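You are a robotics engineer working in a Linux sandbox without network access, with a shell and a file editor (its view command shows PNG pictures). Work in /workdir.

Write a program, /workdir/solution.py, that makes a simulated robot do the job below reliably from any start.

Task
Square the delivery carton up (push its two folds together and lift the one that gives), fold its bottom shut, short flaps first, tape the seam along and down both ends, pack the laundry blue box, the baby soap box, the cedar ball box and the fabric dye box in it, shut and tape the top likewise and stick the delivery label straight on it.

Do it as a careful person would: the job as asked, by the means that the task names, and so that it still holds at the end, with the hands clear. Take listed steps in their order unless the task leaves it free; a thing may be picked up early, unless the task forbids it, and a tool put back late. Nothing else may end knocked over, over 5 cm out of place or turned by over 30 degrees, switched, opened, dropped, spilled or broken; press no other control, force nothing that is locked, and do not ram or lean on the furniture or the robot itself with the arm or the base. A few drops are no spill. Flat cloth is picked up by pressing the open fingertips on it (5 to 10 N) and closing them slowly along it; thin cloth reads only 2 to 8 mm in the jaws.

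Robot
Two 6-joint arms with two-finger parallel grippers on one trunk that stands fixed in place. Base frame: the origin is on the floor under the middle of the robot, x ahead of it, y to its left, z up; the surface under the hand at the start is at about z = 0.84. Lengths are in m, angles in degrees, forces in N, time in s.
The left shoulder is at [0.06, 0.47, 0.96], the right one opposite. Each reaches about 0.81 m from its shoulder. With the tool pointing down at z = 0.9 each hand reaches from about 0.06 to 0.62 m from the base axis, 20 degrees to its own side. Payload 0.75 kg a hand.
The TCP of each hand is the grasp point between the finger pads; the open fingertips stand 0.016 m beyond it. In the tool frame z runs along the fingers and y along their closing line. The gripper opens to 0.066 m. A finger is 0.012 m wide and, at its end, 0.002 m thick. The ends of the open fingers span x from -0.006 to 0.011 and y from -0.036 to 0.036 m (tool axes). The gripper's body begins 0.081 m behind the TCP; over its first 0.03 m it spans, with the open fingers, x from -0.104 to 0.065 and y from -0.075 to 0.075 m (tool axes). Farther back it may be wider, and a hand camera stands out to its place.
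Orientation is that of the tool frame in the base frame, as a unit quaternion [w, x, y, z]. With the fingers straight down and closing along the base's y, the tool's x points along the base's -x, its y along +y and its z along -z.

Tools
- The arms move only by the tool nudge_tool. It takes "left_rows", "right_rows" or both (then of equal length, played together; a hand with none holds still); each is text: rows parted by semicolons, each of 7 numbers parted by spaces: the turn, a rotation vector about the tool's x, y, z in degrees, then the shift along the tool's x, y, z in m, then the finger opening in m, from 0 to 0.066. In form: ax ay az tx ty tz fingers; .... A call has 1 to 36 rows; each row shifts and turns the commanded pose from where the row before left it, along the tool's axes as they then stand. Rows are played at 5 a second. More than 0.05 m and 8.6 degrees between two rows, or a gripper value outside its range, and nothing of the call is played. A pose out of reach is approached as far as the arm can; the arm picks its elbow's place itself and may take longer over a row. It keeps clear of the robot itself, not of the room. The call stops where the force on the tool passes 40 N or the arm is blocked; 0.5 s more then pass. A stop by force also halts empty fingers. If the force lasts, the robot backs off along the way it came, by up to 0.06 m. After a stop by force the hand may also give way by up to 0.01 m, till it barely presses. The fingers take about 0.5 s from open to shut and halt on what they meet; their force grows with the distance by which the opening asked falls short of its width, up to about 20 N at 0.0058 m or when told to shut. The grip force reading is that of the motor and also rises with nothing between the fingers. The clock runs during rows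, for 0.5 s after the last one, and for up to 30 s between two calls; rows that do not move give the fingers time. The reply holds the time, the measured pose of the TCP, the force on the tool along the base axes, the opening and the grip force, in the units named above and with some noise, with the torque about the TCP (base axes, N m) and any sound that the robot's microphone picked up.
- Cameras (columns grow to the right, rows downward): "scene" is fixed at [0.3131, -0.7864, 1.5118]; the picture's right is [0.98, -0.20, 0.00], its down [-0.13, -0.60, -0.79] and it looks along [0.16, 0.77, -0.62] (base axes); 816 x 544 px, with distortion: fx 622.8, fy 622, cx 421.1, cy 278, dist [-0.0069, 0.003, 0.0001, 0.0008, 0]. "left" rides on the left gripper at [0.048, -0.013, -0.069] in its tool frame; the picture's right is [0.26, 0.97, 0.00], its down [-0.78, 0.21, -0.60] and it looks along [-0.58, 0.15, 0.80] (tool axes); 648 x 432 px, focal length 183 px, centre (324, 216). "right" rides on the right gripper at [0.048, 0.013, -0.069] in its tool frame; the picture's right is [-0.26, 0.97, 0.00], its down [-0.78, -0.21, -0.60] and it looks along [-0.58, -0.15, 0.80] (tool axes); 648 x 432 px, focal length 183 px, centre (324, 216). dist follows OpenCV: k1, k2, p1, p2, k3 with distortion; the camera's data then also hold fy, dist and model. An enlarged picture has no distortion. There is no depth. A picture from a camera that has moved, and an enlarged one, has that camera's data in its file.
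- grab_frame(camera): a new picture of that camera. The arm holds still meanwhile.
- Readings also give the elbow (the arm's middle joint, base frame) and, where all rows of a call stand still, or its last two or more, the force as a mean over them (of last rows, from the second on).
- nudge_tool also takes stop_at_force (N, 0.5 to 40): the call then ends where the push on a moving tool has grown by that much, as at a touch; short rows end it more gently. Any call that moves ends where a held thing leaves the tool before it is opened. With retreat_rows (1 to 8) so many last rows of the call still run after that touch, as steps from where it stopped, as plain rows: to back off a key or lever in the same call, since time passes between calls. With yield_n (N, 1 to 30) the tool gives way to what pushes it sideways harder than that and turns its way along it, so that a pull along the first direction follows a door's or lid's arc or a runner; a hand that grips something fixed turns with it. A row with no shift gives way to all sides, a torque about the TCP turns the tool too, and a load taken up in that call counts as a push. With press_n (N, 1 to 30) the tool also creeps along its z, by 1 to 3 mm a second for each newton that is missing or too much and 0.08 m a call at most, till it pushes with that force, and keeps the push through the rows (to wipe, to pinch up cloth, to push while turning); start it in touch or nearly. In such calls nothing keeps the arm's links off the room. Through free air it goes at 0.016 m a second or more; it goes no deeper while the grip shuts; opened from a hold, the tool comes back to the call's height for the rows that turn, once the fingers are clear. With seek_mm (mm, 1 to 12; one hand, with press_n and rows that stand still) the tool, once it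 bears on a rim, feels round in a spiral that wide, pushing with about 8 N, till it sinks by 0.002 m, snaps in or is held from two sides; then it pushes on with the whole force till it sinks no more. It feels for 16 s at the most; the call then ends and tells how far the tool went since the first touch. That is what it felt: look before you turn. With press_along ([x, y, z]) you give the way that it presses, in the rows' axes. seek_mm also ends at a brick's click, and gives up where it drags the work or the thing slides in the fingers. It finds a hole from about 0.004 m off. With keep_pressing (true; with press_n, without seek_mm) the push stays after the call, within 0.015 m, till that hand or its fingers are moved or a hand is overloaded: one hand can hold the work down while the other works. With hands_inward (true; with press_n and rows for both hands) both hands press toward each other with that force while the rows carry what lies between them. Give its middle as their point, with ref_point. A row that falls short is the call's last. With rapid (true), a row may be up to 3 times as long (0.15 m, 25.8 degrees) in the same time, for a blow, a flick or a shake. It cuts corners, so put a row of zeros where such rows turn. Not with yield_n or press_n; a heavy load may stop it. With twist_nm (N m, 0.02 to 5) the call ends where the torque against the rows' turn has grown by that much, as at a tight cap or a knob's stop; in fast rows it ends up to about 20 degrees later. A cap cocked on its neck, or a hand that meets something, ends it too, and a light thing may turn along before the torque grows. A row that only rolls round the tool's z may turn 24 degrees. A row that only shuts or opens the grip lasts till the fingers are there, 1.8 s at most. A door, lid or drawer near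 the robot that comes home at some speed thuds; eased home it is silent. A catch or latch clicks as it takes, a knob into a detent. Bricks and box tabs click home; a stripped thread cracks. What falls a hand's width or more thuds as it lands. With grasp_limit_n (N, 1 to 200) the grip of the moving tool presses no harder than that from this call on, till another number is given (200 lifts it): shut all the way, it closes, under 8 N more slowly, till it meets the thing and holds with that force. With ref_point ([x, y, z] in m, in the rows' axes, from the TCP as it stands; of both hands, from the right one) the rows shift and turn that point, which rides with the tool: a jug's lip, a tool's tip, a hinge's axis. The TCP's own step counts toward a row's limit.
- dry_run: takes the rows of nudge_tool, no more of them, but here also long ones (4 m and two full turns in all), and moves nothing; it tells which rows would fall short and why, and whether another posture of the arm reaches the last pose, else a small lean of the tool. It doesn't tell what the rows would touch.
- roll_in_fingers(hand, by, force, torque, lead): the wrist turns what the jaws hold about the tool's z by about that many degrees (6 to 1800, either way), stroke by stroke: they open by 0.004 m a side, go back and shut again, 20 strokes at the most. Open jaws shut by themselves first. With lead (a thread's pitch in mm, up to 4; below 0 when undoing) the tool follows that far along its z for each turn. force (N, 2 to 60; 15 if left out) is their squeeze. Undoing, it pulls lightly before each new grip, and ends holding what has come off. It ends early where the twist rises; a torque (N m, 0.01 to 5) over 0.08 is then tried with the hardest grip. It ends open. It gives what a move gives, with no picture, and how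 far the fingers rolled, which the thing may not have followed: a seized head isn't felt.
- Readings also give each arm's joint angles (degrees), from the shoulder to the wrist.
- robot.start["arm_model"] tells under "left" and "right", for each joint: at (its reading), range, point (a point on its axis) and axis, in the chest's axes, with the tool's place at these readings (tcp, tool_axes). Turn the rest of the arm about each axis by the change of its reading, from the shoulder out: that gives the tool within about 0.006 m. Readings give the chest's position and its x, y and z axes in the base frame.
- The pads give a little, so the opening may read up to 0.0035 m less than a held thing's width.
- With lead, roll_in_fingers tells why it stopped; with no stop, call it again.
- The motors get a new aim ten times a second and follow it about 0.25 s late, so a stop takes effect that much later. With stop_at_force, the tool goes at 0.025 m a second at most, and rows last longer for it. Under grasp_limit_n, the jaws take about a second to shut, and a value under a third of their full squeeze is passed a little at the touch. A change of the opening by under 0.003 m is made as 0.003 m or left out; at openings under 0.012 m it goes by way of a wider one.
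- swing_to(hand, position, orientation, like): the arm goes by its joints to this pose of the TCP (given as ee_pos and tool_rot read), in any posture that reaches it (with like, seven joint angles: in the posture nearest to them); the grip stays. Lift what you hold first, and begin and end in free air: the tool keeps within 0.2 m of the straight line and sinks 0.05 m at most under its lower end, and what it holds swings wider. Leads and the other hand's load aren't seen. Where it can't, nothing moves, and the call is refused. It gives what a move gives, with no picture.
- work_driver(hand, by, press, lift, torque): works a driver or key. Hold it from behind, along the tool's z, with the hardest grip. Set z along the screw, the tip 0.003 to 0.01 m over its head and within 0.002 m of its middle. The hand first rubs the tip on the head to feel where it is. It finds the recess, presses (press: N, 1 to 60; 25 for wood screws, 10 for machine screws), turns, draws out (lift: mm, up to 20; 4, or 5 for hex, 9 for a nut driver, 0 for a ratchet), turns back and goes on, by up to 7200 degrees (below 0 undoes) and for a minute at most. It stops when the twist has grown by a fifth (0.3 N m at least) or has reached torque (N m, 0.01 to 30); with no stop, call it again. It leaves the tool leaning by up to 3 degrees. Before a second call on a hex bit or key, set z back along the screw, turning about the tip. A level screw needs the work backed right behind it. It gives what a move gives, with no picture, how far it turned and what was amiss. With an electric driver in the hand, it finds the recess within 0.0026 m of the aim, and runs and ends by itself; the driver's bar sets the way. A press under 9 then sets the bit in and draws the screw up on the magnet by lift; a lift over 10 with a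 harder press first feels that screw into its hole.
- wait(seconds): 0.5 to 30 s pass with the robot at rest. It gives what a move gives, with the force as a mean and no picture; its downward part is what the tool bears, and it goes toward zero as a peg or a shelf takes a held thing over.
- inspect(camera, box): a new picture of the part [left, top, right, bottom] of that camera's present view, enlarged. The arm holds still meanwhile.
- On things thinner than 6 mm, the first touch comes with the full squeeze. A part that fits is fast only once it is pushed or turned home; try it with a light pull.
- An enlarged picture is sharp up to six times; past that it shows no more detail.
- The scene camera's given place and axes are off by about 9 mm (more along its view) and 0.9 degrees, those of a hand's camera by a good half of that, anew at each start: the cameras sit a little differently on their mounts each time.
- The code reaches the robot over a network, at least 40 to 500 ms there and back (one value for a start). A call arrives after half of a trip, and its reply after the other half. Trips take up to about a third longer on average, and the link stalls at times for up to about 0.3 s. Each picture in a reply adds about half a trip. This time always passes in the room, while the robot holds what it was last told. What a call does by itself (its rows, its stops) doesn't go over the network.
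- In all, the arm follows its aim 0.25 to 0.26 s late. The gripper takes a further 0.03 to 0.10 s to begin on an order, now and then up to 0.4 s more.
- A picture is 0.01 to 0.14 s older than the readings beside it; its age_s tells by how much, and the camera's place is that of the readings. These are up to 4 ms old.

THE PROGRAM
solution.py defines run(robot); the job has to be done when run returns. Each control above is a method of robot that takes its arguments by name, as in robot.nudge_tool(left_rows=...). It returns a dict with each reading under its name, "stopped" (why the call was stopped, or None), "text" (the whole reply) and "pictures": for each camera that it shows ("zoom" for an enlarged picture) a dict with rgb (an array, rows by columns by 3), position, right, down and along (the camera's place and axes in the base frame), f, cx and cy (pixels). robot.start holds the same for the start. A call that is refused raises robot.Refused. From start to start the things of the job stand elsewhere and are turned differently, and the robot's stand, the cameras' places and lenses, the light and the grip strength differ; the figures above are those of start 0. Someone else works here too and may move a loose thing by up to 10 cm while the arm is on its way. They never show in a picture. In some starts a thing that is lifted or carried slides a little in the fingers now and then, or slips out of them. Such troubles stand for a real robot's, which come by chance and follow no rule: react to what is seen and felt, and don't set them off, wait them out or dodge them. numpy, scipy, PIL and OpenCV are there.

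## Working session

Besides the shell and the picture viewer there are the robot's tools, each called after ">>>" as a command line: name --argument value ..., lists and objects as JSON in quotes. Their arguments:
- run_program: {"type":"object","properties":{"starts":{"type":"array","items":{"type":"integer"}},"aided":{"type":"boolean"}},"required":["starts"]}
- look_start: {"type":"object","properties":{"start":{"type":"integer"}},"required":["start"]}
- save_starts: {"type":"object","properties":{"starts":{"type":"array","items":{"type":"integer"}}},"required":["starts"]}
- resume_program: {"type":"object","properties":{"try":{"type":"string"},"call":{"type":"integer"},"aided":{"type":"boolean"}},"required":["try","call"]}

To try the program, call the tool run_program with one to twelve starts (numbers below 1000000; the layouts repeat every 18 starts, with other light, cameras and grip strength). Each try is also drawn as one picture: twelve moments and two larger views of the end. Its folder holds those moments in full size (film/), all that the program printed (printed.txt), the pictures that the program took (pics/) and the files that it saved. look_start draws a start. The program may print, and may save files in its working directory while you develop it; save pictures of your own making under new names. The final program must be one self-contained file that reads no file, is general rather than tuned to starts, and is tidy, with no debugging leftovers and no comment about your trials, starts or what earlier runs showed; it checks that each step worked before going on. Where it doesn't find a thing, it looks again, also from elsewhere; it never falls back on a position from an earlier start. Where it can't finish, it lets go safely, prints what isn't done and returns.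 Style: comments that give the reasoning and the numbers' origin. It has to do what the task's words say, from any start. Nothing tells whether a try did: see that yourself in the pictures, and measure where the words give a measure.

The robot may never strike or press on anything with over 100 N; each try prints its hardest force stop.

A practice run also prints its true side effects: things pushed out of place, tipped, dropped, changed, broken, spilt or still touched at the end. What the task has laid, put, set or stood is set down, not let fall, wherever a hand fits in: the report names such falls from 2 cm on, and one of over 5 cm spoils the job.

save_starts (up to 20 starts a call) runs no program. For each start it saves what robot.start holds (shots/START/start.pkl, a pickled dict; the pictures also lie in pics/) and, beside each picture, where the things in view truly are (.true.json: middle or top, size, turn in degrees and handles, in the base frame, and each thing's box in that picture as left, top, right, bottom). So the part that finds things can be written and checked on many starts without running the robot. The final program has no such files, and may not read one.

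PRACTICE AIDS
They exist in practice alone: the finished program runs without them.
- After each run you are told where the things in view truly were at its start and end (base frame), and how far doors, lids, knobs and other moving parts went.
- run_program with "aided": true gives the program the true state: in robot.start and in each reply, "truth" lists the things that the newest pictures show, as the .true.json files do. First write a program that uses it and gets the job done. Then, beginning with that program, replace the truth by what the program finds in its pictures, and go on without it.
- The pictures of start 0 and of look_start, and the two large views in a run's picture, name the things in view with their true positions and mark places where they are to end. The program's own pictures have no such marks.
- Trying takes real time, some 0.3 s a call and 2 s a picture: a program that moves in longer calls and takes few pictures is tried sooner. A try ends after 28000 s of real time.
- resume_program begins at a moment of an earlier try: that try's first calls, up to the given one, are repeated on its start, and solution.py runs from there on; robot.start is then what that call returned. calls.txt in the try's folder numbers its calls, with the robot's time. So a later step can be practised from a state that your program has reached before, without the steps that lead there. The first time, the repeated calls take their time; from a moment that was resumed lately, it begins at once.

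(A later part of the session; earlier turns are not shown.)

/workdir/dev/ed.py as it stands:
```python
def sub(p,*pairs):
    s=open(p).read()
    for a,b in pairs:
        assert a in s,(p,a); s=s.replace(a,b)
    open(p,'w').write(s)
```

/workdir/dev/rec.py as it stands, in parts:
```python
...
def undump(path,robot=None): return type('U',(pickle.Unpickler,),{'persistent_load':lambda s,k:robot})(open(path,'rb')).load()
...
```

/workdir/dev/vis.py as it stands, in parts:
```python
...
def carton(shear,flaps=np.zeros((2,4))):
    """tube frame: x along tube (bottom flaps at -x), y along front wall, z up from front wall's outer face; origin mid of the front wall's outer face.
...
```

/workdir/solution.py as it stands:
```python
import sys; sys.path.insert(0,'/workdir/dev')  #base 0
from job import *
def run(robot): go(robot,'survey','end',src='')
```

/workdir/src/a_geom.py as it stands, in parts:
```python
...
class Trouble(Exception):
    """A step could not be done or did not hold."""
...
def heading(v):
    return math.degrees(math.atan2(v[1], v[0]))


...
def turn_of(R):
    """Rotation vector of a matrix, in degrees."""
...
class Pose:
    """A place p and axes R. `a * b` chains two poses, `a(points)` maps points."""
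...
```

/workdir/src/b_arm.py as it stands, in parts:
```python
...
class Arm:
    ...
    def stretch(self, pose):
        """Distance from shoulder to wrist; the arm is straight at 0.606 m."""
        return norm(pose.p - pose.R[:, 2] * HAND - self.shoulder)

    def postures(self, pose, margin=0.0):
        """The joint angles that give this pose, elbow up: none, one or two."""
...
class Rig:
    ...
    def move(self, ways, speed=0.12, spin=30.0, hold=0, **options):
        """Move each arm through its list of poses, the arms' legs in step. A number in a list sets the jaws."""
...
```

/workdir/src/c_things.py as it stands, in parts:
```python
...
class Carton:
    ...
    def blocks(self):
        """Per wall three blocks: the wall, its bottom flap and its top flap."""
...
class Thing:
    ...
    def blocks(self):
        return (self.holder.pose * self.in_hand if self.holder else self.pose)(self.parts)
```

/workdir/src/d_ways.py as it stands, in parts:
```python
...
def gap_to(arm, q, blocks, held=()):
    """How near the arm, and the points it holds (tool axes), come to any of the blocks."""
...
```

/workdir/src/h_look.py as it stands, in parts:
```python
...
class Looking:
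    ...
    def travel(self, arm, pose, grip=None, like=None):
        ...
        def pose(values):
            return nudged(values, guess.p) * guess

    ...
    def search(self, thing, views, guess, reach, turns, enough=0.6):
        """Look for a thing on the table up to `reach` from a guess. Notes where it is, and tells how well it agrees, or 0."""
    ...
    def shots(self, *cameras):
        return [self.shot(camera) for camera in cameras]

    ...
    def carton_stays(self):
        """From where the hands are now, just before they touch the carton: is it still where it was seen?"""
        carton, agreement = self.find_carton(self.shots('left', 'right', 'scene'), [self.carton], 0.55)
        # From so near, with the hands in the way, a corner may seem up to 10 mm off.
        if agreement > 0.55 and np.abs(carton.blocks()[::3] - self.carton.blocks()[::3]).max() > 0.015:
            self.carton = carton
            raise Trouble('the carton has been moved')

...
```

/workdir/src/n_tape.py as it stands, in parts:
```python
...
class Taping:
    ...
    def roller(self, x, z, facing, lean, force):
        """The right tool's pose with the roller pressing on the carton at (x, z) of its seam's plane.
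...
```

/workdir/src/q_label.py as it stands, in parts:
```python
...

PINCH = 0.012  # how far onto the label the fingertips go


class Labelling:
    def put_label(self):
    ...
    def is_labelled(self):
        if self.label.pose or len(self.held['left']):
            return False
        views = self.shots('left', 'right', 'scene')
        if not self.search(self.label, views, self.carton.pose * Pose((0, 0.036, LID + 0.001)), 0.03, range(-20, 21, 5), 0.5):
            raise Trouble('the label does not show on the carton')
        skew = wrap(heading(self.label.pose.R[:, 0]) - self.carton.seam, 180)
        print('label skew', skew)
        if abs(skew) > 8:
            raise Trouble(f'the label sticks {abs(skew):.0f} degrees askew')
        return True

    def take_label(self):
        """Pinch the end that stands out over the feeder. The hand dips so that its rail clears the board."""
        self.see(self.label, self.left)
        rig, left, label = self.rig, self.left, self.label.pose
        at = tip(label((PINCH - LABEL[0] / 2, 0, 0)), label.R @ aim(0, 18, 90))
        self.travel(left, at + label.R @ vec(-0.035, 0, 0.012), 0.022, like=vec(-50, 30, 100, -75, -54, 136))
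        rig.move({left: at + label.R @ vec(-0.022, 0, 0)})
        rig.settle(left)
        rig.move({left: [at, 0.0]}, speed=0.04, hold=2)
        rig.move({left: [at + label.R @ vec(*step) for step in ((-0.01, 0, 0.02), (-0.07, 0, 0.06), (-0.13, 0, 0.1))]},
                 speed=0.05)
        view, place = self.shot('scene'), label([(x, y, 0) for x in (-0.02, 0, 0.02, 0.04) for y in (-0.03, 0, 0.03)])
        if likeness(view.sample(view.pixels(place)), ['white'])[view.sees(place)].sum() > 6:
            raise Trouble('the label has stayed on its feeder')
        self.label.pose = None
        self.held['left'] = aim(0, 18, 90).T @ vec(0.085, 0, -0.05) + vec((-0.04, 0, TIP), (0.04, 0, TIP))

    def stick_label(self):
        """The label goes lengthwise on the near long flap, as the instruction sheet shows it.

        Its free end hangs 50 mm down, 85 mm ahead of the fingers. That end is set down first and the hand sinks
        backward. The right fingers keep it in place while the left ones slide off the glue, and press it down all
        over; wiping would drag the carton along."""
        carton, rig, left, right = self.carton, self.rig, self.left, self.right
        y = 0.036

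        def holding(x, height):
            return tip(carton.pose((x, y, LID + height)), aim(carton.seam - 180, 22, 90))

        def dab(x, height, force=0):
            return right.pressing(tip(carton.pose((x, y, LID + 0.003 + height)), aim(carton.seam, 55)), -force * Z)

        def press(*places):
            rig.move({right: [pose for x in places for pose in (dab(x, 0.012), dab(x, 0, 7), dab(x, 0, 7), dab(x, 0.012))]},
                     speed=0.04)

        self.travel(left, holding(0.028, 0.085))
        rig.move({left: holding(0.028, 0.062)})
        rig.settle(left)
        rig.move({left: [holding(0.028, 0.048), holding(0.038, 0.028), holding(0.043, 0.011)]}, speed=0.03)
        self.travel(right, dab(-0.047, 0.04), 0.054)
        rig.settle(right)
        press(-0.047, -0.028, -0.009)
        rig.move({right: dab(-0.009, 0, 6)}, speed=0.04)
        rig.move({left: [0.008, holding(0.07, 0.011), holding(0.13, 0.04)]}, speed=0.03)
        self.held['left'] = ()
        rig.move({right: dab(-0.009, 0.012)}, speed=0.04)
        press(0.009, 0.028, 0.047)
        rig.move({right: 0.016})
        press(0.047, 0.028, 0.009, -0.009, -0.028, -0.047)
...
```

```bash
cd /workdir; ls runs | tail -12; for s in 2 14; do echo == $s; grep -n -A40 "STEP label\|label" runs/110_start$s/log.txt | tail -30 | cut -c1-220; done; cat dev/drv.py; ls dev
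```

```text
109_start0
109_start14
109_start17
109_start2
109_start4
109_start5
110_start0
110_start1
110_start14
110_start2
110_start3
110_start4
== 2
35-refused right [41. -6. 65. 0. 121. 41.] [-15. 3. 97. 99. 46. 125.] it found no way there; nothing moved
36-[203] see carton 0.82 [419 -153 966] s 119 sh 92 [90 90 80 90] err [0.5 -0.7 -0.1] -0.2 -0.1 [-1 0 -10 0]
37-[203] see gun held 0.46 roller err [-2 -4 -4] piv -0.8 true -0.4 [-69 19 -53]
38-[215] see carton 0.80 [419 -153 966] s 119 sh 92 [89 90 79 90] err [0.5 -0.6 -0.3] -0.3 0.3 [-1 0 -11 0]
39-[227] see carton 0.92 [418 -152 965] s 119 sh 91 [90 90 89 90] err [-0.2 0.5 -1. ] -0.7 -0.8 [0 0 -1 0]
40-[232] see carton 0.83 [418 -152 964] s 119 sh 92 [90 90 90 90] err [-0.8 -0.7 -1.8] -0.5 -0.1 [-1 0 0 0]
41-[243] see carton 0.88 [422 -154 964] s 120 sh 92 [90 90 83 90] err [-0. -0.8 -2.6] -0.7 -0.0 [-1 0 -7 0]
42-[243] see gun held 0.80 roller err [-2 0 -1] piv -1.6 true -0.9 [-69 17 -54]
43-refused right [-1. 14. 74. 10. -52. -16.] [-29. -9. 131. -0. 58. -30.] it found no way there; nothing moved
44-refused right [-1. 14. 74. 10. -52. -16.] [-18. 0. 109. 4. 14. -24.] it found no way there; nothing moved
45-[264] see carton 0.88 [422 -153 966] s 121 sh 92 [90 90 85 90] err [0.2 0.1 0. ] 0.0 0.4 [-1 0 -5 0]
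46-tape -1 [25 24 22 22 20 19 17 18 18 16 15 15]
47-tape 0 [53 52 52 53 53 51 52 53 53 54 54 54 54 54]
48-tape 1 [50 47 47 46 44 44 43 42 42 42 42 38]
49-== turn call 269 t=336 made 265
50-[277] see carton 0.79 [422 -153 966] s 121 sh 91 [89 90 85 90] err [-0.5 0.6 -0.2] 0.1 -0.2 [-1 0 -5 0]
51-[301] see carton 0.79 [389 -135 892] s 135 sh 90 [3 2 1 -1] err [0.9 -0.9 -0.2] 0.5 1.4 [2 0 1 -3]
--
134:== label call 746 t=909 made 733
135:[748] see label 0.82 err [-3.1 0.4 0.5] yaw -0.1
136-refused left [-58. 3. 120. -89. -53. 152.] [-76. 16. 81. -120. -33. -158.] it found no way there; nothing moved
137-refused left [-65. 9. 104. -101. -45. 28.] [-76. 16. 81. -120. -33. -158.] it found no way there; nothing moved
138:! stick the label on: the left hand cannot reach [0.33 -0.131 1.012]
139: at call 764 rows:252 < play:312 < move:289 < stick_label:62 < put_label:11 < attempt:79
140-[774] see carton 0.67 [385 -137 892] s 134 sh 88 [88 90 80 90] err [-0.3 -0.5 -0. ] 0.2 -0.1 [-2 0 -10 0]
141:! stick the label on: not yet
142-[796] see carton 0.89 [383 -137 892] s 133 sh 88 [86 90 80 90] err [-0.4 -0.6 -0.1] 0.2 -0.2 [-3 0 -10 0]
143:[799] see label 0.10 [0.361 -0.178 0.945]
144:TROUBLE the label does not show on the carton call 799
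145: at call 799 is_labelled:18 < achieve:70 < go:81
== 14
35-refused right [39. -8. 68. 1. 121. 38.] [-18. 1. 99. 100. 48. 124.] it found no way there; nothing moved
36-[206] see carton 0.85 [409 -170 965] s 119 sh 92 [90 90 79 90] err [-0.3 -0.3 -1.2] -0.5 -0.7 [-1 0 -11 -1]
37-[206] see gun held 0.39 roller err [-7 -3 -6] piv -1.5 true 0.1 [-70 18 -52]
38-[218] see carton 0.82 [409 -169 965] s 119 sh 92 [88 90 85 90] err [0.2 0.2 -1.7] -0.3 -0.4 [-3 0 -5 -1]
39-[231] see carton 0.94 [412 -168 964] s 119 sh 92 [91 90 91 90] err [2.3 1. -2.1] -0.6 -0.7 [1 0 1 -1]
40-[236] see carton 0.91 [409 -164 964] s 119 sh 92 [90 90 90 90] err [1. 4. -3.] -0.4 -0.2 [-1 0 -1 -1]
41-[250] see carton 0.87 [416 -165 964] s 122 sh 93 [89 90 90 90] err [0.2 6.5 -2.8] -0.5 0.1 [-1 0 0 -1]
42-[250] see gun held 0.62 roller err [-1 -1 -2] piv -1.0 true -0.1 [-71 16 -51]
43-refused right [74. 17. 75. 8. -32. -8.] [-5. -18. 115. 84. 6. -3.] it found no way there; nothing moved
44-refused right [42. 3. 91. 38. -17. -6.] [-5. -18. 115. 84. 6. -3.] it found no way there; nothing moved
45-[273] see carton 0.89 [417 -170 966] s 122 sh 92 [90 90 88 90] err [0.8 0.7 -0.1] -0.1 -0.2 [0 0 -3 -1]
46-tape -1 [29 26 24 23 22 21 19 19 18 17 17 16]
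47-tape 0 [46 49 49 48 48 49 51 52 53 53 54 53 54 51]
48-tape 1 [53 51 50 50 49 48 47 48 47 47 45 45]
49-== turn call 278 t=285 made 274
50-[286] see carton 0.77 [415 -171 966] s 122 sh 92 [86 90 86 90] err [-1.2 0.2 -0.3] -0.4 -0.4 [-4 0 -4 -1]
51-[313] see carton 0.75 [385 -169 892] s 134 sh 90 [2 5 0 0] err [3.1 -2.3 -0.3] -0.0 2.3 [2 4 0 -1]
--
113:== label call 669 t=657 made 661
114:[671] see label 0.87 err [-2.1 2.6 0.1] yaw 0.2
115-refused left [-66. 16. 101. -96. -60. 158.] [-78. 21. 74. -123. -35. -155.] it found no way there; nothing moved
116-refused left [-71. 18. 90. -107. -50. 33.] [-78. 21. 74. -123. -35. -155.] it found no way there; nothing moved
117:! stick the label on: the left hand cannot reach [0.325 -0.159 1.003]
118: at call 688 rows:252 < play:312 < move:289 < stick_label:64 < put_label:11 < attempt:79
119-[699] see carton 0.81 [380 -165 892] s 134 sh 87 [86 90 82 88] err [0.2 0.2 -0.4] 0.1 -0.6 [-4 0 -8 -2]
120:! stick the label on: not yet
121-[724] see carton 0.66 [401 -196 892] s 133 sh 87 [85 90 82 86] err [0.4 -0.5 -0.1] 0.0 -0.5 [-5 0 -8 -4]
122:[727] see label 0.12 err [63.2 -169.5 -178.6] yaw -88.0 tilt 149
123:TROUBLE the label does not show on the carton call 727
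124: at call 727 is_labelled:18 < achieve:70 < go:81
"""python3 dev/drv.py STEP [LAST] [RUN] [k=v...]: writes solution.py that resumes before STEP of the newest run that has it; prints the resume arguments"""
import sys,glob,os,re
A=[a for a in sys.argv[1:] if '=' not in a]; kw=''.join(', '+a for a in sys.argv[1:] if '=' in a)
step=A[0]; last=next((a for a in A[1:] if not a[0].isdigit()),'end'); run=next((a for a in A[1:] if a[0].isdigit()),'')
src=''
if step!='survey':
    d=os.path.dirname(sorted(glob.glob(f'/workdir/runs/{run}*/before_{step}.pkl'))[-1]); src=os.path.basename(d)
    txt=open(d+('/log.txt' if os.path.exists(d+'/log.txt') else '/printed.txt')).read(); m=re.search(rf'== {step} call (\d+)',txt) or re.search(r'== finished call (\d+)',txt); ref=txt[:m.start()].count('refused')
    base=re.search(r'#base (\d+)',open(d+'/solution.py').read()); n=int(m[1])-1-ref+(int(base[1]) if base else 0)
    print(f'resume try={src} call={n}')
else: n=0
open('/workdir/solution.py','w').write(f"import sys; sys.path.insert(0,'/workdir/dev')  #base {n}\nfrom job import *\ndef run(robot): go(robot,{step!r},{last!r},src={src!r}{kw})\n")
__pycache__
aid.py
cal1.py
cal2.py
cal3.py
cal4.py
cal5.py
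cal6.py
cal7.py
drv.py
dry.py
ed.py
exp_lip.py
fast.py
h.py
job.py
kin.py
lib.py
lid.py
mont.py
obs.pkl
p.sh
rec.py
rect.py
search1.py
search2.py
search3.py
show.py
state
sum.py
sysid.py
t1.py
tapes.py
tr.py
tv.py
two.py
tx.py
vis.py
```

```bash
cd /workdir; cat src/a_geom.py; cat dev/devjob.py 2>/dev/null | head -150
```

```text
import itertools
import math
import re

import cv2
import numpy as np
from scipy.ndimage import gaussian_filter1d, map_coordinates
from scipy.optimize import least_squares

# ---------------------------------------------------------------- geometry

X, Y, Z = np.eye(3)
EYE = np.eye(3)


class Trouble(Exception):
    """A step could not be done or did not hold."""


class Stopped(Trouble):
    """The robot ended a move early."""


class Lost(Trouble):
    """A held thing is no longer between the jaws."""


def vec(*values):
    return np.array(values, float)


def norm(v):
    return float(np.linalg.norm(v))


def unit(v):
    return np.asarray(v, float) / norm(v)


def sind(a):
    return math.sin(math.radians(a))


def cosd(a):
    return math.cos(math.radians(a))


def wrap(a, period=360.0):
    return (a + period / 2) % period - period / 2


def heading(v):
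    return math.degrees(math.atan2(v[1], v[0]))


def turn(rotvec):
    """Rotation matrix of a rotation vector given in degrees."""
    return cv2.Rodrigues(np.radians(np.asarray(rotvec, float)))[0]


def turn_of(R):
    """Rotation vector of a matrix, in degrees."""
    s = vec(R[2, 1] - R[1, 2], R[0, 2] - R[2, 0], R[1, 0] - R[0, 1]) / 2
    c = (np.trace(R) - 1) / 2
    if c > -0.9:
        return np.degrees(s * (math.atan2(norm(s), c) / norm(s) if norm(s) > 1e-12 else 1.0))
    return np.degrees(cv2.Rodrigues(R)[0].ravel())


def rot_z(a):
    c, s = cosd(a), sind(a)
    return np.array([[c, -s, 0], [s, c, 0], [0, 0, 1.0]])


def rot_y(a):
    c, s = cosd(a), sind(a)
    return np.array([[c, 0, s], [0, 1.0, 0], [-s, 0, c]])


def rot_x(a):
    c, s = cosd(a), sind(a)
    return np.array([[1.0, 0, 0], [0, c, -s], [0, s, c]])


def from_quat(q):
    s = norm(q[1:])
    return turn(np.asarray(q[1:]) / s * 2 * math.degrees(math.atan2(s, q[0]))) if s > 1e-9 else EYE


def to_quat(R):
    v = turn_of(R)
    a = norm(v)
    return [cosd(a / 2)] + [float(c) for c in v / max(a, 1e-9) * sind(a / 2)]


def aim(azimuth, dip, roll=0.0):
    """Tool axes with the fingers toward `azimuth`, `dip` below level; at roll 0 the jaws close level."""
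    return rot_z(azimuth) @ rot_y(90 + dip) @ rot_z(roll)


def axes(z, y):
    """Tool axes with the fingers along z, closing as nearly along y as can be."""
    z = unit(z)
    y = unit(y - z * (y @ z))
    return np.column_stack([np.cross(y, z), y, z])


class Pose:
    """A place p and axes R. `a * b` chains two poses, `a(points)` maps points."""

    def __init__(self, p=(0, 0, 0), R=EYE):
        self.p, self.R = np.asarray(p, float), R

    def __mul__(self, other):
        return Pose(self.p + self.R @ other.p, self.R @ other.R)

    def __call__(self, points):
        return np.asarray(points, float) @ self.R.T + self.p

    def __add__(self, shift):
        return Pose(self.p + shift, self.R)

    def __sub__(self, shift):
        return Pose(self.p - shift, self.R)

    def inv(self):
        return Pose(-self.R.T @ self.p, self.R.T)

    def ahead(self, distance):
        return self + self.R[:, 2] * distance

    def turned(self, rotvec, about):
        R = turn(rotvec)
        return Pose(about + R @ (self.p - about), R @ self.R)

    def toward(self, other, share):
        return Pose(self.p + (other.p - self.p) * share, self.R @ turn(turn_of(self.R.T @ other.R) * share))


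CORNERS = np.array(list(itertools.product((-1, 1), repeat=3)), float)
EDGES = [(a, b) for a in range(8) for b in range(a + 1, 8) if np.abs(CORNERS[a] - CORNERS[b]).sum() == 2]


def block(centre, size, R=EYE):
    """The eight corners of a cuboid; things are modelled as arrays of these."""
    return np.asarray(centre, float) + (CORNERS * np.asarray(size) / 2) @ R.T


def span(x, y, z):
    return block([np.mean(x), np.mean(y), np.mean(z)], [x[1] - x[0], y[1] - y[0], z[1] - z[0]])


def half_axes(blocks):
    return np.stack([blocks[:, 4] - blocks[:, 0], blocks[:, 2] - blocks[:, 0], blocks[:, 1] - blocks[:, 0]], 1) / 2


def ray_hits(origin, points, blocks, limit=np.inf):
    """Whether each ray from origin through a point meets a block within `limit` times its length."""
    if not len(blocks) or not len(points):
        return np.zeros(len(points), bool)
    E = half_axes(blocks)
    E = E / (E * E).sum(2, keepdims=True)
    start = np.einsum('bij,bj->bi', E, origin - blocks.mean(1))[:, None]
    step = (points - origin) @ E.transpose(0, 2, 1)
    step = np.where(np.abs(step) < 1e-9, 1e-9, step)
    t0, t1 = (-1 - start) / step, (1 - start) / step
    near, far = np.minimum(t0, t1).max(2), np.maximum(t0, t1).min(2)
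    return ((near < far) & (far > 0) & (near < limit)).any(0)


def distances(points, blocks):
    """Signed distance of every point from every block: an array of blocks by points."""
    E = half_axes(blocks)
    half = np.linalg.norm(E, axis=2)
    d = np.abs((points[None] - blocks.mean(1)[:, None]) @ (E / half[..., None]).transpose(0, 2, 1)) - half[:, None]
    return np.linalg.norm(np.maximum(d, 0), axis=2) + np.minimum(d.max(2), 0)
```

```bash
cd /workdir; cat dev/job.py; cat dev/dry.py | head -80
```

```text
"""dev: the real Job, with every look compared with the truth and logged"""
from rec import *
import builtins
_print=builtins.print
def _p(*a,**k):
    with open('log.txt','a') as f: _print(re.sub(r' +',' ',' '.join(map(str,a))).replace('[ ','['),file=f)
mm=lambda v,n=0:(np.asarray(v)*1000).round(n).astype(float if n else int)
def fake(T): return type('r',(),{'reply':{'truth':list(T.values())}})()
STEPS='survey square short crease long tape turn spread pack1 pack2 pack3 pack4 short2 top tape2 home label end'.split()
class Dev(Job):
    real=True; table_slant=-.65; cheat=False; verbose=False
    def __init__(s,robot):
        Job.__init__(s,robot); s.T={}
    def refusals(s,robot): return open('log.txt').read().count('refused') if os.path.exists('log.txt') else 0
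    def T_(s,views=()):
        T={}
        for v in views: T.update(v.truth)
        T.update(truth(s.rig)); return T
    def shot(s,c):
        v=Job.shot(s,c); s.T.update(v.truth); return v
    def troubled(s):
        import traceback; print('  at call',s.robot._n,' < '.join(f'{f.name}:{f.lineno}' for f in traceback.extract_tb(sys.exc_info()[2])[::-1]))
        dump(s,'trouble_%03d.pkl'%s.robot._n,s.rig); s.troubles=getattr(s,'troubles',0)+1
        if s.troubles>s.patience: raise SystemError('enough')
    patience=6
    def find_flat_carton(s):
        V=Job.find_flat_carton(s)
        if s.T:
            t=tmodel(fake(s.T)); G=place_of(s.carton)*place_of(t).inv(); p=place_of(t).p; R=rot_z(heading(G.R[:,0]))
            s.rig.gauge=G=Pose(G(p)*(1,1,0)+p*Z-R@p,R)
            for v in V: v.truth={k:h._gauged(t,G) for k,t in v.truth.items()}
            print('gauge',mm(G(p)-p),round(heading(R[:,0]),1),[a.error.round(1).tolist() for a in s.rig.arms])
        s.log('cal',V); return V
    def log(s,tag,views,*more):
        os.makedirs('looks',exist_ok=True); dump((s,views,*more),'looks/%03d_%s.pkl'%(s.robot._n,tag.replace(' ','_')),s.rig)
    def true_pose(s,thing,views=()):
        T=s.T_(views); t=T.get({'tape gun':'red tape gun'}.get(thing.name,thing.name))
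        if not t: return None,None
        if thing is s.gun and thing.holder:
            P=s.right.pose.inv(); c=P(t['centre']); u=unit(c-P(t['handles'][0])-.0165*Y); w=unit(np.cross(u,Y)); return s.right.pose*Pose(c,np.column_stack([u,np.cross(w,u),w])),t
        yaw=t['yaw']+(90 if thing.name[-4:] in('abel','eder','oard') else 0)
        return Pose(vec(*t['centre'])+Z*BOARD/2*thing.name.endswith('board'),rot_z(yaw)),t
    def seen(s,thing,views,pose,agreement):
        P,t=s.true_pose(thing,views); o=[pose.p]
        if P and thing is s.gun and thing.holder:
            I=s.right.pose.inv(); piv=lambda p:'%.1f'%math.degrees(math.asin((I*p).R[2,0])); s.true_in_hand=I*P
            o=['roller err',mm(I(pose(ROLLER))-I(P(ROLLER))),'piv',piv(pose),'true',piv(P),mm((I*P).p)]
        elif P: o=['err',mm(pose.p-P.p,1),'yaw %.1f'%wrap(heading(pose.R[:,0])-heading(P.R[:,0]),180)]+(['tilt',t['tilt']] if t['tilt'] else [])
        print(f'[{s.robot._n}] see',thing.name.split()[-1 if thing.name[-1]!='x' else 0],'held'*bool(thing.holder),'%.2f'%agreement,*o)
        s.log(thing.name+'_held'*bool(thing.holder),views,thing,pose,P)
    def see_held(s,thing,cams):
        s.true_in_hand=None; ok=Job.see_held(s,thing,cams)
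        if s.cheat and thing is s.gun and s.true_in_hand: thing.in_hand=s.true_in_hand
        return ok
    def true_carton(s,views=()):
        T=s.T_(views)
        if not T: return None
        t=s.rig.tc=tmodel(fake(T),getattr(s.rig,'tc',None)); return t if t is None or t.lies else canon(t,s.carton.seam)
    def seen_carton(s,views,c,agreement):
        t=s.true_carton(views); d=lambda a:str(np.round(a).astype(int)).replace('  ',' ')
        print(f'[{s.robot._n}] see carton %.2f'%agreement,mm(c.pose.p),'s %.0f sh %.0f'%(c.seam,c.shear),d(c.flaps[1]),*(['err',mm(c.pose.p-t.pose.p,1),'%.1f %.1f'%(wrap(c.seam-t.seam),c.shear-t.shear),d(c.flaps[1]-t.flaps[1])] if t else []))
        s.log('carton',views,s.carton,c,t)
    def note(s,tag):
        t=s.true_carton() if s.verbose else None
        if t: print('  ',tag,f'n={s.robot._n}','dC',mm(t.pose.p-s.carton.pose.p),'ds %.0f sh %.0f'%(wrap(t.seam-s.carton.seam),t.shear),t.flaps[1].round().astype(int),*['%s%s op%.0f'%(a.name[0],mm(a.pose.p-a.goal.p),a.opening*1000) for a in s.rig.arms],*heard(s.rig))
    def look(s,tag):
        if not s.verbose or not s.T: return
        c=s.true_carton(); R=s.right; P,_=s.true_pose(s.gun); P=P or R.pose*s.gun.in_hand; Ci=s.carton.pose.inv()
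        print('  ',*mm((tag[0],tag[1]-LID)),'dC',mm((Ci*c.pose).p),'ro',mm(c.pose.inv()(P(ROLLER))-LID*Z),'miss',mm(Ci.R@tag[3]),'st',mm(Ci.R@s.steer),'piv%.0f'%math.degrees(math.asin((R.pose.inv()*P).R[2,0])),*[x[7:] for x in heard(s.rig)])
    def tl(s,tag):
        t=truth(s.rig).get('label'); Ci=s.carton.pose.inv()
        if s.verbose: print('  ',tag,t and (mm(Ci(t['centre'])-LID*Z),'yaw %.0f'%wrap(t['yaw']-90-s.carton.seam,180),t['tilt']),'tips',*[mm(Ci(a.pose.ahead(TIP).p)-LID*Z) for a in s.rig.arms],*heard(s.rig))
def go(robot,first='survey',last='end',src=None,**kw):
    """src: run folder whose state before step `first` is taken up"""
    import traceback; builtins.print=_p
    if src: j=undump(f'/workdir/runs/{src}/before_{first}.pkl',robot); j.rig.take(robot.start)
    else: j=Dev(robot)
    vars(j).update(kw); t=time.time(); j.rig.job=j
    for name in STEPS[STEPS.index(first):STEPS.index(last)+1]:
        dump(j,f'before_{name}.pkl',j.rig); print(f'== {name} call {robot._n} t={time.time()-t:.0f} made {robot._n-1-j.refusals(robot)}')
        try: j.survey() if name=='survey' else j.clear_away() if name=='end' else j.achieve(*j.steps()[STEPS.index(name)-1])
        except Trouble as e: print('TROUBLE',e,'call',robot._n); j.troubled(); _print('TROUBLE',name,e); return j
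    if name!='end': dump(j,f'before_{STEPS[STEPS.index(name)+1]}.pkl',j.rig)
    print('== finished call',robot._n,'made',robot._n-1-j.refusals(robot)); return j
def at_call(j,run,n):
    """put the arms of an undumped job where they were at that call"""
    for l in open(f'/workdir/runs/{run}/texts.txt'):
        if l.startswith(f'#{n} '):
            for a in j.rig.arms:
                g=eval(re.search(a.name+r'_joint angles: (\[.*?\])',l)[1]); a.read=vec(*g[:2],*g[3:])*a.signs; a.q=a.q_goal=a.read+a.error; a.pose=a.goal=a.forward(a.q); a.grip=a.opening=float(re.search(a.name+r'_opening: ([\d.]+)',l)[1])
"""kinematic dry run of solution.py from a saved state: catches reach errors; prints nothing of the program unless -v"""
import sys,io,contextlib,traceback; sys.path.insert(0,'/workdir/dev')
import h; from h import *
class Robot:
    _n=0; start={}
    class Refused(Exception): pass
    def __getattr__(s,k):
        if k.startswith('__'): raise AttributeError(k)
        def f(**kw):
            s._n+=1; return {'stopped':None,'text':'','pictures':{c:h._scene for c in('scene','left','right','zoom')},'dry':1}
        return f
h._scene=loadpic('/workdir/start0/pics/000_scene.png')
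_take=Rig.take; last={}
def take(s,r):
    if 'left_ee_pos' in r: return _take(s,r)
    r=dict(r,truth=s.reply.get('truth')); s.reply=r
    for a in s.arms: a.q=a.q_goal; a.pose=a.goal; a.read=a.q-a.error; a.opening=a.grip
    last['g']=s; return r
Rig.take=take
_swing=Rig.swing
def swing(s,*a,**k): _swing(s,*a,**k); take(s,s.reply)
Rig.swing=swing
import aid
_init=aid.resume
def res(r,n): last['j']=_init(r,n); return last['j']
aid.resume=res
_play=Rig.play; _rows=Rig.rows
def rows(s,arm,*a):
    out=_rows(s,arm,*a); j=last.get('j')
    if j:
        o=s.arms[arm is s.left]; H=j.held.get(arm.name,()); B=o.solid(o.q_goal)
        if o is s.right and len(j.held.get('right',())) and j.gun is None: B=np.concatenate([B,(o.goal*j.gun_in_hand)(GUN_BLOCKS)])
        m=last.setdefault('m',[1,1,1,0]); m[0]=min(m[0],gap_to(arm,arm.q_goal,B,H)); m[1]=min(m[1],gap_to(arm,arm.q_goal,j.room,H))
        m[2]=min(m[2],distances(arm.goal(arm.body),j.carton.blocks()).min()); m[3]=max(m[3],arm.stretch(arm.goal))
    return out
def play(s,*a):
    last['m']=[1,1,1,0]; out=_play(s,*a); m=last['m']
    if m[0]<.014 or m[1]<.008 or m[2]<.004 or m[3]>.57:
        f=[x for x in traceback.extract_stack() if 'b_arm' not in x.filename and 'dry' not in x.filename][-2:]
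        print('NEAR',*['%s:%d'%(x.name,x.lineno) for x in f],'arms %.0f room %.0f carton %.0f stretch %.0f'%tuple(1000*x for x in m),file=sys.stderr)
    return out
Rig.rows=rows; Rig.play=play
h.save=aid.save=lambda *a,**k:None
h.pic=aid.pic=lambda *a,**k:h._scene
ns={}; buf=io.StringIO()
try:
    with contextlib.redirect_stdout(sys.stdout if '-v' in sys.argv else buf):
        exec(compile(open('/workdir/solution.py').read(),'solution.py','exec'),ns); ns['run'](Robot())
    print('dry ok')
except Exception as e:
    tb=[f for f in traceback.extract_tb(e.__traceback__)]
    print('DRY FAIL',repr(e),[(f.filename.split('/')[-1],f.lineno) for f in tb[1:]])
    if last: print([a.q.round() for a in last['g'].arms])
```

```bash
cd /workdir; cat > /tmp/l1.py <<'E'
import sys; sys.path.insert(0,'/workdir/dev')
from job import *
for s in (0,1,2,3,4,14):
    j=undump(f'/workdir/runs/110_start{s}/before_label.pkl',None) if 0 else None
    class R: 
        _n=0; start={}
        class Refused(Exception): pass
    try: j=undump(f'/workdir/runs/110_start{s}/before_label.pkl',R())
    except Exception as e: print(e); continue
    c=j.carton; L=j.left
    print('start',s,c.pose.p.round(3),round(c.seam), 'label',j.label.pose.p.round(3),round(heading(j.label.pose.R[:,0])))
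    for roll in (90,-90):
      for x,hh in ((0.028,0.085),(0.043,0.011),(0.13,0.04)):
        P=tip(c.pose((x,0.036,LID+hh)),aim(c.seam-180,22,roll))
        print('  ',roll,x,hh,'%.3f'%L.stretch(P),[q.round().astype(int).tolist() for q in L.postures(P)])
E
python3 /tmp/l1.py; for s in 0 1 3 4; do grep -A12 "== label" runs/110_start$s/log.txt | cut -c1-200; done
```

```text
start 0 [ 0.339 -0.125  0.892] 134 label [0.567 0.138 0.926] 2
   90 0.028 0.085 0.490 [[-78, 26, 83, 78, 31, 0]]
   90 0.043 0.011 0.461 [[-79, 30, 92, 99, 31, -25], [-79, 30, 92, -81, -31, 155]]
   90 0.13 0.04 0.399 [[-87, 16, 109, 98, 38, -28], [-87, 16, 109, -82, -38, 152]]
   -90 0.028 0.085 0.490 [[-78, 26, 83, -102, -31, 0]]
   -90 0.043 0.011 0.461 [[-79, 30, 92, 99, 31, 155], [-79, 30, 92, -81, -31, -25]]
   -90 0.13 0.04 0.399 [[-87, 16, 109, 98, 38, 152], [-87, 16, 109, -82, -38, -28]]
start 1 [ 0.342 -0.126  0.892] 136 label [0.561 0.136 0.926] -1
   90 0.028 0.085 0.497 [[-79, 26, 81, 77, 33, 1]]
   90 0.043 0.011 0.467 [[-80, 30, 90, 96, 33, -23], [-80, 30, 90, -84, -33, 157]]
   90 0.13 0.04 0.408 [[-87, 17, 107, 95, 40, -26], [-87, 17, 107, -85, -40, 154]]
   -90 0.028 0.085 0.497 [[-79, 26, 81, -103, -33, 1]]
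   -90 0.043 0.011 0.467 [[-80, 30, 90, 96, 33, 157], [-80, 30, 90, -84, -33, -23]]
   -90 0.13 0.04 0.408 [[-87, 17, 107, 95, 40, 154], [-87, 17, 107, -85, -40, -26]]
start 2 [ 0.385 -0.136  0.892] 134 label [0.616 0.187 0.926] -1
   90 0.028 0.085 0.510 [[-73, 30, 76, 72, 26, 9], [-73, 30, 76, -108, -26, -171]]
   90 0.043 0.011 0.481 [[-74, 33, 86, 98, 26, -21], [-74, 33, 86, -82, -26, 159]]
   90 0.13 0.04 0.413 [[-80, 18, 105, 101, 31, -27], [-80, 18, 105, -79, -31, 153]]
   -90 0.028 0.085 0.510 [[-73, 30, 76, 72, 26, -171], [-73, 30, 76, -108, -26, 9]]
   -90 0.043 0.011 0.481 [[-74, 33, 86, 98, 26, 159], [-74, 33, 86, -82, -26, -21]]
   -90 0.13 0.04 0.413 [[-80, 18, 105, 101, 31, 153], [-80, 18, 105, -79, -31, -27]]
start 3 [ 0.335 -0.099  0.892] 136 label [0.562 0.233 0.926] 0
   90 0.028 0.085 0.468 [[-79, 21, 91, 82, 32, -5]]
   90 0.043 0.011 0.438 [[-80, 25, 99, 102, 33, -30], [-80, 25, 99, -78, -33, 150]]
   90 0.13 0.04 0.379 [[-88, 12, 114, 98, 40, -30], [-88, 12, 114, -82, -40, 150]]
   -90 0.028 0.085 0.468 [[-79, 21, 91, -98, -32, -5]]
   -90 0.043 0.011 0.438 [[-80, 25, 99, 102, 33, 150], [-80, 25, 99, -78, -33, -30]]
   -90 0.13 0.04 0.379 [[-88, 12, 114, 98, 40, 150], [-88, 12, 114, -82, -40, -30]]
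start 4 [ 0.433 -0.171  0.892] 134 label [0.66  0.092 0.926] 0
   90 0.028 0.085 0.556 [[-69, 39, 59, 56, 26, 28], [-69, 39, 59, -124, -26, -152]]
   90 0.043 0.011 0.527 [[-70, 41, 71, 85, 22, -4]]
   90 0.13 0.04 0.455 [[-74, 24, 94, 98, 26, -20], [-74, 24, 94, -82, -26, 160]]
   -90 0.028 0.085 0.556 [[-69, 39, 59, 56, 26, -152], [-69, 39, 59, -124, -26, 28]]
   -90 0.043 0.011 0.527 [[-70, 41, 71, -95, -22, -4]]
   -90 0.13 0.04 0.455 [[-74, 24, 94, 98, 26, 160], [-74, 24, 94, -82, -26, -20]]
start 14 [ 0.38  -0.165  0.892] 134 label [0.605 0.086 0.926] -1
   90 0.028 0.085 0.534 [[-74, 34, 68, 66, 28, 15], [-74, 34, 68, -114, -28, -165]]
   90 0.043 0.011 0.505 [[-75, 37, 79, 91, 26, -13], [-75, 37, 79, -89, -26, 167]]
   90 0.13 0.04 0.438 [[-81, 21, 99, 97, 32, -23], [-81, 21, 99, -83, -32, 157]]
   -90 0.028 0.085 0.534 [[-74, 34, 68, 66, 28, -165], [-74, 34, 68, -114, -28, 15]]
   -90 0.043 0.011 0.505 [[-75, 37, 79, 91, 26, 167], [-75, 37, 79, -89, -26, -13]]
   -90 0.13 0.04 0.438 [[-81, 21, 99, 97, 32, 157], [-81, 21, 99, -83, -32, -23]]
== label call 826 t=884 made 818
[828] see label 0.98 err [-2.1 -0.3 0.3] yaw -0.5
refused left [-70. 3. 100. -105. -68. 173.] [-75. -24. 91. 36. -61. -68.] it found no way there; nothing moved
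refused left [-72. -8. 96. -49. -65. 77.] [-75. -24. 91. 36. -61. -68.] it found no way there; nothing moved
refused left [-75. -24. 91. 36. -61. -68.] [-82. 13. 86. 66. 38. 14.] it found no way there; nothing moved
refused left [-78. -9. 89. 48. -22. -35.] [-82. 13. 86. 66. 38. 14.] it found no way there; nothing moved
refused left [-78. -9. 89. 48. -22. -35.] [-81. 4. 87. 59. 14. -6.] it found no way there; nothing moved
[871] see carton 0.79 [338 -123 892] s 134 sh 88 [87 90 85 91] err [0.8 0.1 -0.1] 0.3 -0.1 [-3 0 -5 1]
[874] see label 0.97 err [-0.6 -0.2 0.2] yaw 0.4
label skew 1.0823546670449957
== end call 874 t=941 made 861
== finished call 876 made 863
== label call 766 t=845 made 757
[768] see label 1.00 err [-2.1 -0.3 0.5] yaw -0.5
refused left [-70. -1. 104. -104. -66. 174.] [-75. -27. 92. 35. -59. -67.] it found no way there; nothing moved
refused left [-72. -12. 99. -48. -63. 78.] [-75. -27. 92. 35. -59. -67.] it found no way there; nothing moved
refused left [-75. -27. 92. 35. -59. -67.] [-83. 14. 84. 66. 40. 14.] it found no way there; nothing moved
refused left [-78. -11. 89. 47. -19. -34.] [-83. 14. 84. 66. 40. 14.] it found no way there; nothing moved
refused left [-78. -11. 89. 47. -19. -34.] [-81. 4. 86. 58. 16. -5.] it found no way there; nothing moved
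[812] see carton 0.87 [341 -125 892] s 136 sh 87 [92 90 88 90] err [0.2 -0.5 -0.1] -0.0 -0.2 [2 0 -2 0]
[815] see label 0.97 err [-1.4 -0.8 0.3] yaw 0.5
label skew 0.9024673570664845
== end call 815 t=905 made 801
== finished call 817 made 803
== label call 642 t=723 made 635
[644] see label 0.96 err [-2.3 0.4 0.4] yaw 0.1
refused left [-62. -7. 133. -90. -58. 149.] [-83. 8. 92. 68. 39. 11.] it found no way there; nothing moved
refused left [-71. -1. 117. -27. -19. 94.] [-83. 8. 92. 68. 39. 11.] it found no way there; nothing moved
refused left [-71. -1. 117. -27. -19. 94.] [-78. 5. 102. 30. 15. 44.] it found no way there; nothing moved
[682] see carton 0.82 [334 -97 892] s 136 sh 88 [87 90 77 90] err [0.4 -0.2 0.2] 0.1 -0.2 [-3 0 -13 0]
[685] see label 0.84 err [-1.7 -1.3 0.7] yaw 0.0
label skew 0.6470075508271123
== end call 685 t=787 made 675
== finished call 687 made 677
== label call 856 t=883 made 847
[858] see label 0.96 err [-0.5 3.4 0.2] yaw -0.0
refused left [-59. 20. 95. -95. -55. 161.] [-72. 26. 67. 50. 32. 35.] it found no way there; nothing moved
refused left [-64. 22. 84. -37. -20. 111.] [-72. 26. 67. 50. 32. 35.] it found no way there; nothing moved
[895] see carton 0.74 [432 -171 892] s 134 sh 88 [86 90 86 90] err [0.1 -0.4 -0.1] 0.3 -0.2 [-4 0 -4 0]
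[898] see label 0.94 err [-0.3 -1.1 0.5] yaw -0.2
label skew -0.32014631193243304
== end call 898 t=937 made 887
== finished call 900 made 889
```

```bash
cd /workdir; cat > /tmp/l2.py <<'E'
import sys; sys.path.insert(0,'/workdir/dev')
from job import *
class R: 
    _n=0; start={}
    class Refused(Exception): pass
for s in (0,1,2,3,4,14):
    j=undump(f'/workdir/runs/110_start{s}/before_label.pkl',R())
    c=j.carton; L=j.left; label=j.label.pose
    at = tip(label((PINCH - LABEL[0] / 2, 0, 0)), label.R @ aim(0, 18, 90))
    print('start',s, L.q.round())
    for step in ((-0.035,0,0.012),(0,0,0),(-0.13,0,0.1)):
        P=at+label.R@vec(*step)
        print('  ',step,[(q.round().astype(int).tolist(), int(1000*gap_to(L,q,j.blocks(j.label)))) for q in L.postures(P)])
E
python3 /tmp/l2.py
```

```text
start 0 [-65.   3.  81.  -0.  64.   1.]
   (-0.035, 0, 0.012) [([-57, 26, 106, 97, 55, -39], 33), ([-57, 26, 106, -83, -55, 141], 33)]
   (0, 0, 0) [([-53, 30, 102, 100, 52, -39], 22), ([-53, 30, 102, -80, -52, 141], 22)]
   (-0.13, 0, 0.1) [([-70, 10, 111, 83, 65, -27], 60), ([-70, 10, 111, -97, -65, 153], 60)]
start 1 [-65.   3.  80.   0.  65.   0.]
   (-0.035, 0, 0.012) [([-57, 23, 110, 101, 53, -41], 35), ([-57, 23, 110, -79, -53, 139], 35)]
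   (0, 0, 0) [([-53, 28, 105, 104, 50, -41], 25), ([-53, 28, 105, -76, -50, 139], 25)]
   (-0.13, 0, 0.1) [([-70, 6, 116, 85, 63, -27], 60), ([-70, 6, 116, -95, -63, 153], 60)]
start 2 [-62.   9.  72.  -0.  67.   0.]
   (-0.035, 0, 0.012) [([-46, 23, 111, 110, 45, -45], 43), ([-46, 23, 111, -70, -45, 135], 43)]
   (0, 0, 0) [([-42, 28, 105, 112, 43, -44], 31), ([-42, 28, 105, -68, -43, 136], 31)]
   (-0.13, 0, 0.1) [([-58, 4, 120, 92, 53, -28], 60), ([-58, 4, 120, -88, -53, 152], 60)]
start 3 [-64.  -2.  87.  -0.  63.   1.]
   (-0.035, 0, 0.012) [([-47, 14, 127, 113, 50, -52], 43), ([-47, 14, 127, -67, -50, 128], 43)]
   (0, 0, 0) [([-43, 19, 121, 117, 47, -54], 24), ([-43, 19, 121, -63, -47, 126], 24)]
   (-0.13, 0, 0.1) [([-63, -7, 133, 90, 58, -31], 60), ([-63, -7, 133, -90, -58, 149], 60)]
start 4 [-60.   5.  91.  -0.  40.   1.]
   (-0.035, 0, 0.012) [([-50, 38, 83, 94, 47, -26], 33), ([-50, 38, 83, -86, -47, 154], 33)]
   (0, 0, 0) [([-47, 43, 75, 94, 44, -23], 24), ([-47, 43, 75, -86, -44, 157], 24)]
   (-0.13, 0, 0.1) [([-60, 21, 94, 85, 55, -18], 60), ([-60, 21, 94, -95, -55, 162], 60)]
start 14 [-63.  14.  66.   0.  68.   0.]
   (-0.035, 0, 0.012) [([-55, 33, 93, 95, 51, -32], 26), ([-55, 33, 93, -85, -51, 148], 26)]
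   (0, 0, 0) [([-52, 38, 87, 96, 48, -30], 23), ([-52, 38, 87, -84, -48, 150], 23)]
   (-0.13, 0, 0.1) [([-66, 16, 101, 84, 60, -22], 60), ([-66, 16, 101, -96, -60, 158], 60)]
```

```bash
cd /workdir; python3 - <<'E'
import sys; sys.path.insert(0,'dev')
from ed import *
sub('src/q_label.py',
("PINCH = 0.012  # how far onto the label the fingertips go\n", "PINCH = 0.012  # how far onto the label the fingertips go\nLABEL_Y = 0.036  # its place on the lid, from the seam\nLEVEL_JAWS = vec(-65, 25, 95, 90, 45, -20)  # the left arm's posture, in which it need not flip its wrist on the way\n"),
("""        views = self.shots('left', 'right', 'scene')
        if not self.search(self.label, views, self.carton.pose * Pose((0, 0.036, LID + 0.001)), 0.03, range(-20, 21, 5), 0.5):
            raise Trouble('the label does not show on the carton')
""","""        self.label.pose = self.carton.pose * Pose((0, LABEL_Y, LID + 0.001))
        self.see(self.label, self.right, 0.27, 60)
"""),
("like=vec(-50, 30, 100, -75, -54, 136))","LEVEL_JAWS)"),
("        y = 0.036\n",""),
("tip(carton.pose((x, y, LID + height))","tip(carton.pose((x, LABEL_Y, LID + height))"),
("tip(carton.pose((x, y, LID + 0.003 + height))","tip(carton.pose((x, LABEL_Y, LID + 0.003 + height))"),
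("""        self.travel(left, holding(0.028, 0.085))
""","""        self.travel(left, holding(0.028, 0.085), like=LEVEL_JAWS)
        self.travel(right, dab(-0.11, 0.06), 0.054, vec(0, 0, 90, 0, 60, 0))
        self.carton_stays()
"""),
("""        self.travel(right, dab(-0.047, 0.04), 0.054)
""","""        rig.move({right: dab(-0.047, 0.04)})
"""))
E
grep -n -B3 -A3 "brought round" runs/110_start4/log.txt | cut -c1-200; ls runs/110_start4/*.pkl
cat > /tmp/l3.py <<'E'
import sys,glob; sys.path.insert(0,'/workdir/dev')
from job import *
class R: 
    _n=0; start={}
    class Refused(Exception): pass
for s in (0,1,2,3,4,14):
    j=undump(f'/workdir/runs/110_start{s}/before_label.pkl',R())
    c=j.carton; r=j.right
    for x,hh in ((-0.11,0.06),(-0.047,0.04),(0.047,0)):
        P=tip(c.pose((x,0.036,LID+hh)),aim(c.seam,55))
        print(s,x,'%.3f'%r.stretch(P),[q.round().astype(int).tolist() for q in r.postures(P)])
for f in sorted(glob.glob('/workdir/runs/110_start4/trouble*.pkl')):
    j=undump(f,R()); r=j.right
    print(f,j.carton.pose.p.round(3),round(j.carton.seam),j.gun.in_hand.p.round(3),turn_of(j.gun.in_hand.R).round())
    for st in ((-END - 0.002, LID, -70, -35, 0), (-END + 0.006, LID + 0.005, 0, 30, 0)):
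        P=j.roller(*st); print('  %.3f'%r.stretch(P),[q.round().astype(int).tolist() for q in r.postures(P,-30)])
E
python3 /tmp/l3.py
```

```text
101-[641] see carton 0.76 [435 -170 891] s 135 sh 88 [90 90 90 90] err [0.3 -0.1 -1.1] -0.2 -0.1 [0 0 0 0]
102-[641] see gun held 0.48 roller err [-3 0 -6] piv -0.6 true 0.8 [-71 17 -53]
103-[649] see carton 0.88 [435 -170 891] s 135 sh 88 [89 90 89 90] err [0.2 0.1 -1.1] -0.1 -0.1 [-1 0 -1 0]
104:! tape the top: the gun cannot be brought round the first edge
105- at call 649 over_the_top:160 < tape_first_wall:241 < tape:214 < <lambda>:51 < attempt:79
106-[658] see gun held 0.87 roller err [-3 1 -9] piv -2.3 true -0.6 [-71 17 -54]
107-[671] see carton 0.88 [435 -170 892] s 135 sh 88 [86 90 87 90] err [0.9 0.7 -0. ] 0.2 -0.0 [-4 0 -3 0]
--
117-[704] see carton 0.77 [435 -170 891] s 135 sh 88 [90 90 90 90] err [0.3 0. -1. ] -0.1 -0.1 [0 0 0 0]
118-[704] see gun held 0.54 roller err [-4 0 -8] piv -1.3 true 0.6 [-71 17 -53]
119-[716] see carton 0.88 [434 -171 891] s 134 sh 88 [89 90 79 90] err [0.3 -0.4 -1.2] 0.0 -0.1 [-1 0 -11 0]
120:! tape the top: the gun cannot be brought round the first edge
121- at call 716 over_the_top:160 < tape_first_wall:241 < tape:214 < <lambda>:51 < attempt:79
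122-[725] see gun held 0.61 roller err [-3 0 -2] piv 0.1 true 0.5 [-73 17 -53]
123-[737] see carton 0.87 [434 -170 892] s 134 sh 88 [87 90 87 90] err [0.3 0.6 -0.1] 0.2 -0.0 [-3 0 -3 0]
runs/110_start4/before_crease.pkl
runs/110_start4/before_end.pkl
runs/110_start4/before_home.pkl
runs/110_start4/before_label.pkl
runs/110_start4/before_long.pkl
runs/110_start4/before_pack1.pkl
runs/110_start4/before_pack2.pkl
runs/110_start4/before_pack3.pkl
runs/110_start4/before_pack4.pkl
runs/110_start4/before_short.pkl
runs/110_start4/before_short2.pkl
runs/110_start4/before_spread.pkl
runs/110_start4/before_square.pkl
runs/110_start4/before_survey.pkl
runs/110_start4/before_tape.pkl
runs/110_start4/before_tape2.pkl
runs/110_start4/before_top.pkl
runs/110_start4/before_turn.pkl
runs/110_start4/trace.pkl
runs/110_start4/trouble_649.pkl
runs/110_start4/trouble_716.pkl
0 -0.11 0.496 [[20, 18, 81, 32, 96, -115], [20, 18, 81, -148, -96, 65]]
0 -0.047 0.468 [[28, 14, 90, 34, 87, -112], [28, 14, 90, -146, -87, 68]]
0 0.047 0.436 [[41, 14, 99, 37, 74, -106], [41, 14, 99, -143, -74, 74]]
1 -0.11 0.504 [[20, 19, 79, 31, 98, -116], [20, 19, 79, -149, -98, 64]]
1 -0.047 0.474 [[27, 16, 89, 33, 89, -113], [27, 16, 89, -147, -89, 67]]
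1 0.047 0.440 [[40, 14, 99, 36, 75, -108], [40, 14, 99, -144, -75, 72]]
2 -0.11 0.531 [[17, 26, 69, 32, 101, -115], [17, 26, 69, -148, -101, 65]]
2 -0.047 0.500 [[24, 21, 80, 33, 92, -113], [24, 21, 80, -147, -92, 67]]
2 0.047 0.463 [[36, 19, 92, 36, 78, -109], [36, 19, 92, -144, -78, 71]]
3 -0.11 0.506 [[23, 20, 78, 33, 96, -113], [23, 20, 78, -147, -96, 67]]
3 -0.047 0.480 [[31, 17, 86, 34, 87, -110], [31, 17, 86, -146, -87, 70]]
3 0.047 0.452 [[43, 17, 95, 37, 74, -105], [43, 17, 95, -143, -74, 75]]
4 -0.11 0.564 [[12, 35, 54, 31, 109, -116]]
4 -0.047 0.529 [[18, 27, 70, 31, 98, -116], [18, 27, 70, -149, -98, 64]]
4 0.047 0.484 [[29, 23, 86, 34, 84, -113], [29, 23, 86, -146, -84, 67]]
14 -0.11 0.518 [[13, 23, 74, 30, 101, -119], [13, 23, 74, -150, -101, 61]]
14 -0.047 0.484 [[21, 18, 85, 32, 92, -116], [21, 18, 85, -148, -92, 64]]
14 0.047 0.444 [[33, 15, 97, 35, 78, -112], [33, 15, 97, -145, -78, 68]]
/workdir/runs/110_start4/trouble_649.pkl [ 0.435 -0.17   0.891] 135 [-0.074  0.017 -0.053] [  0. 180.   0.]
  0.486 [[0, 25, 85, 109, 48, 98], [0, 25, 85, -71, -48, -82]]
  0.394 [[31, -1, 110, 144, 24, 3], [31, -1, 110, -36, -24, -177]]
/workdir/runs/110_start4/trouble_716.pkl [ 0.434 -0.171  0.891] 134 [-0.075  0.017 -0.054] [ -0. 179.   0.]
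  0.484 [[0, 25, 85, 110, 48, 98], [0, 25, 85, -70, -48, -82]]
  0.394 [[31, -1, 110, 145, 24, 2], [31, -1, 110, -35, -24, -178]]
```

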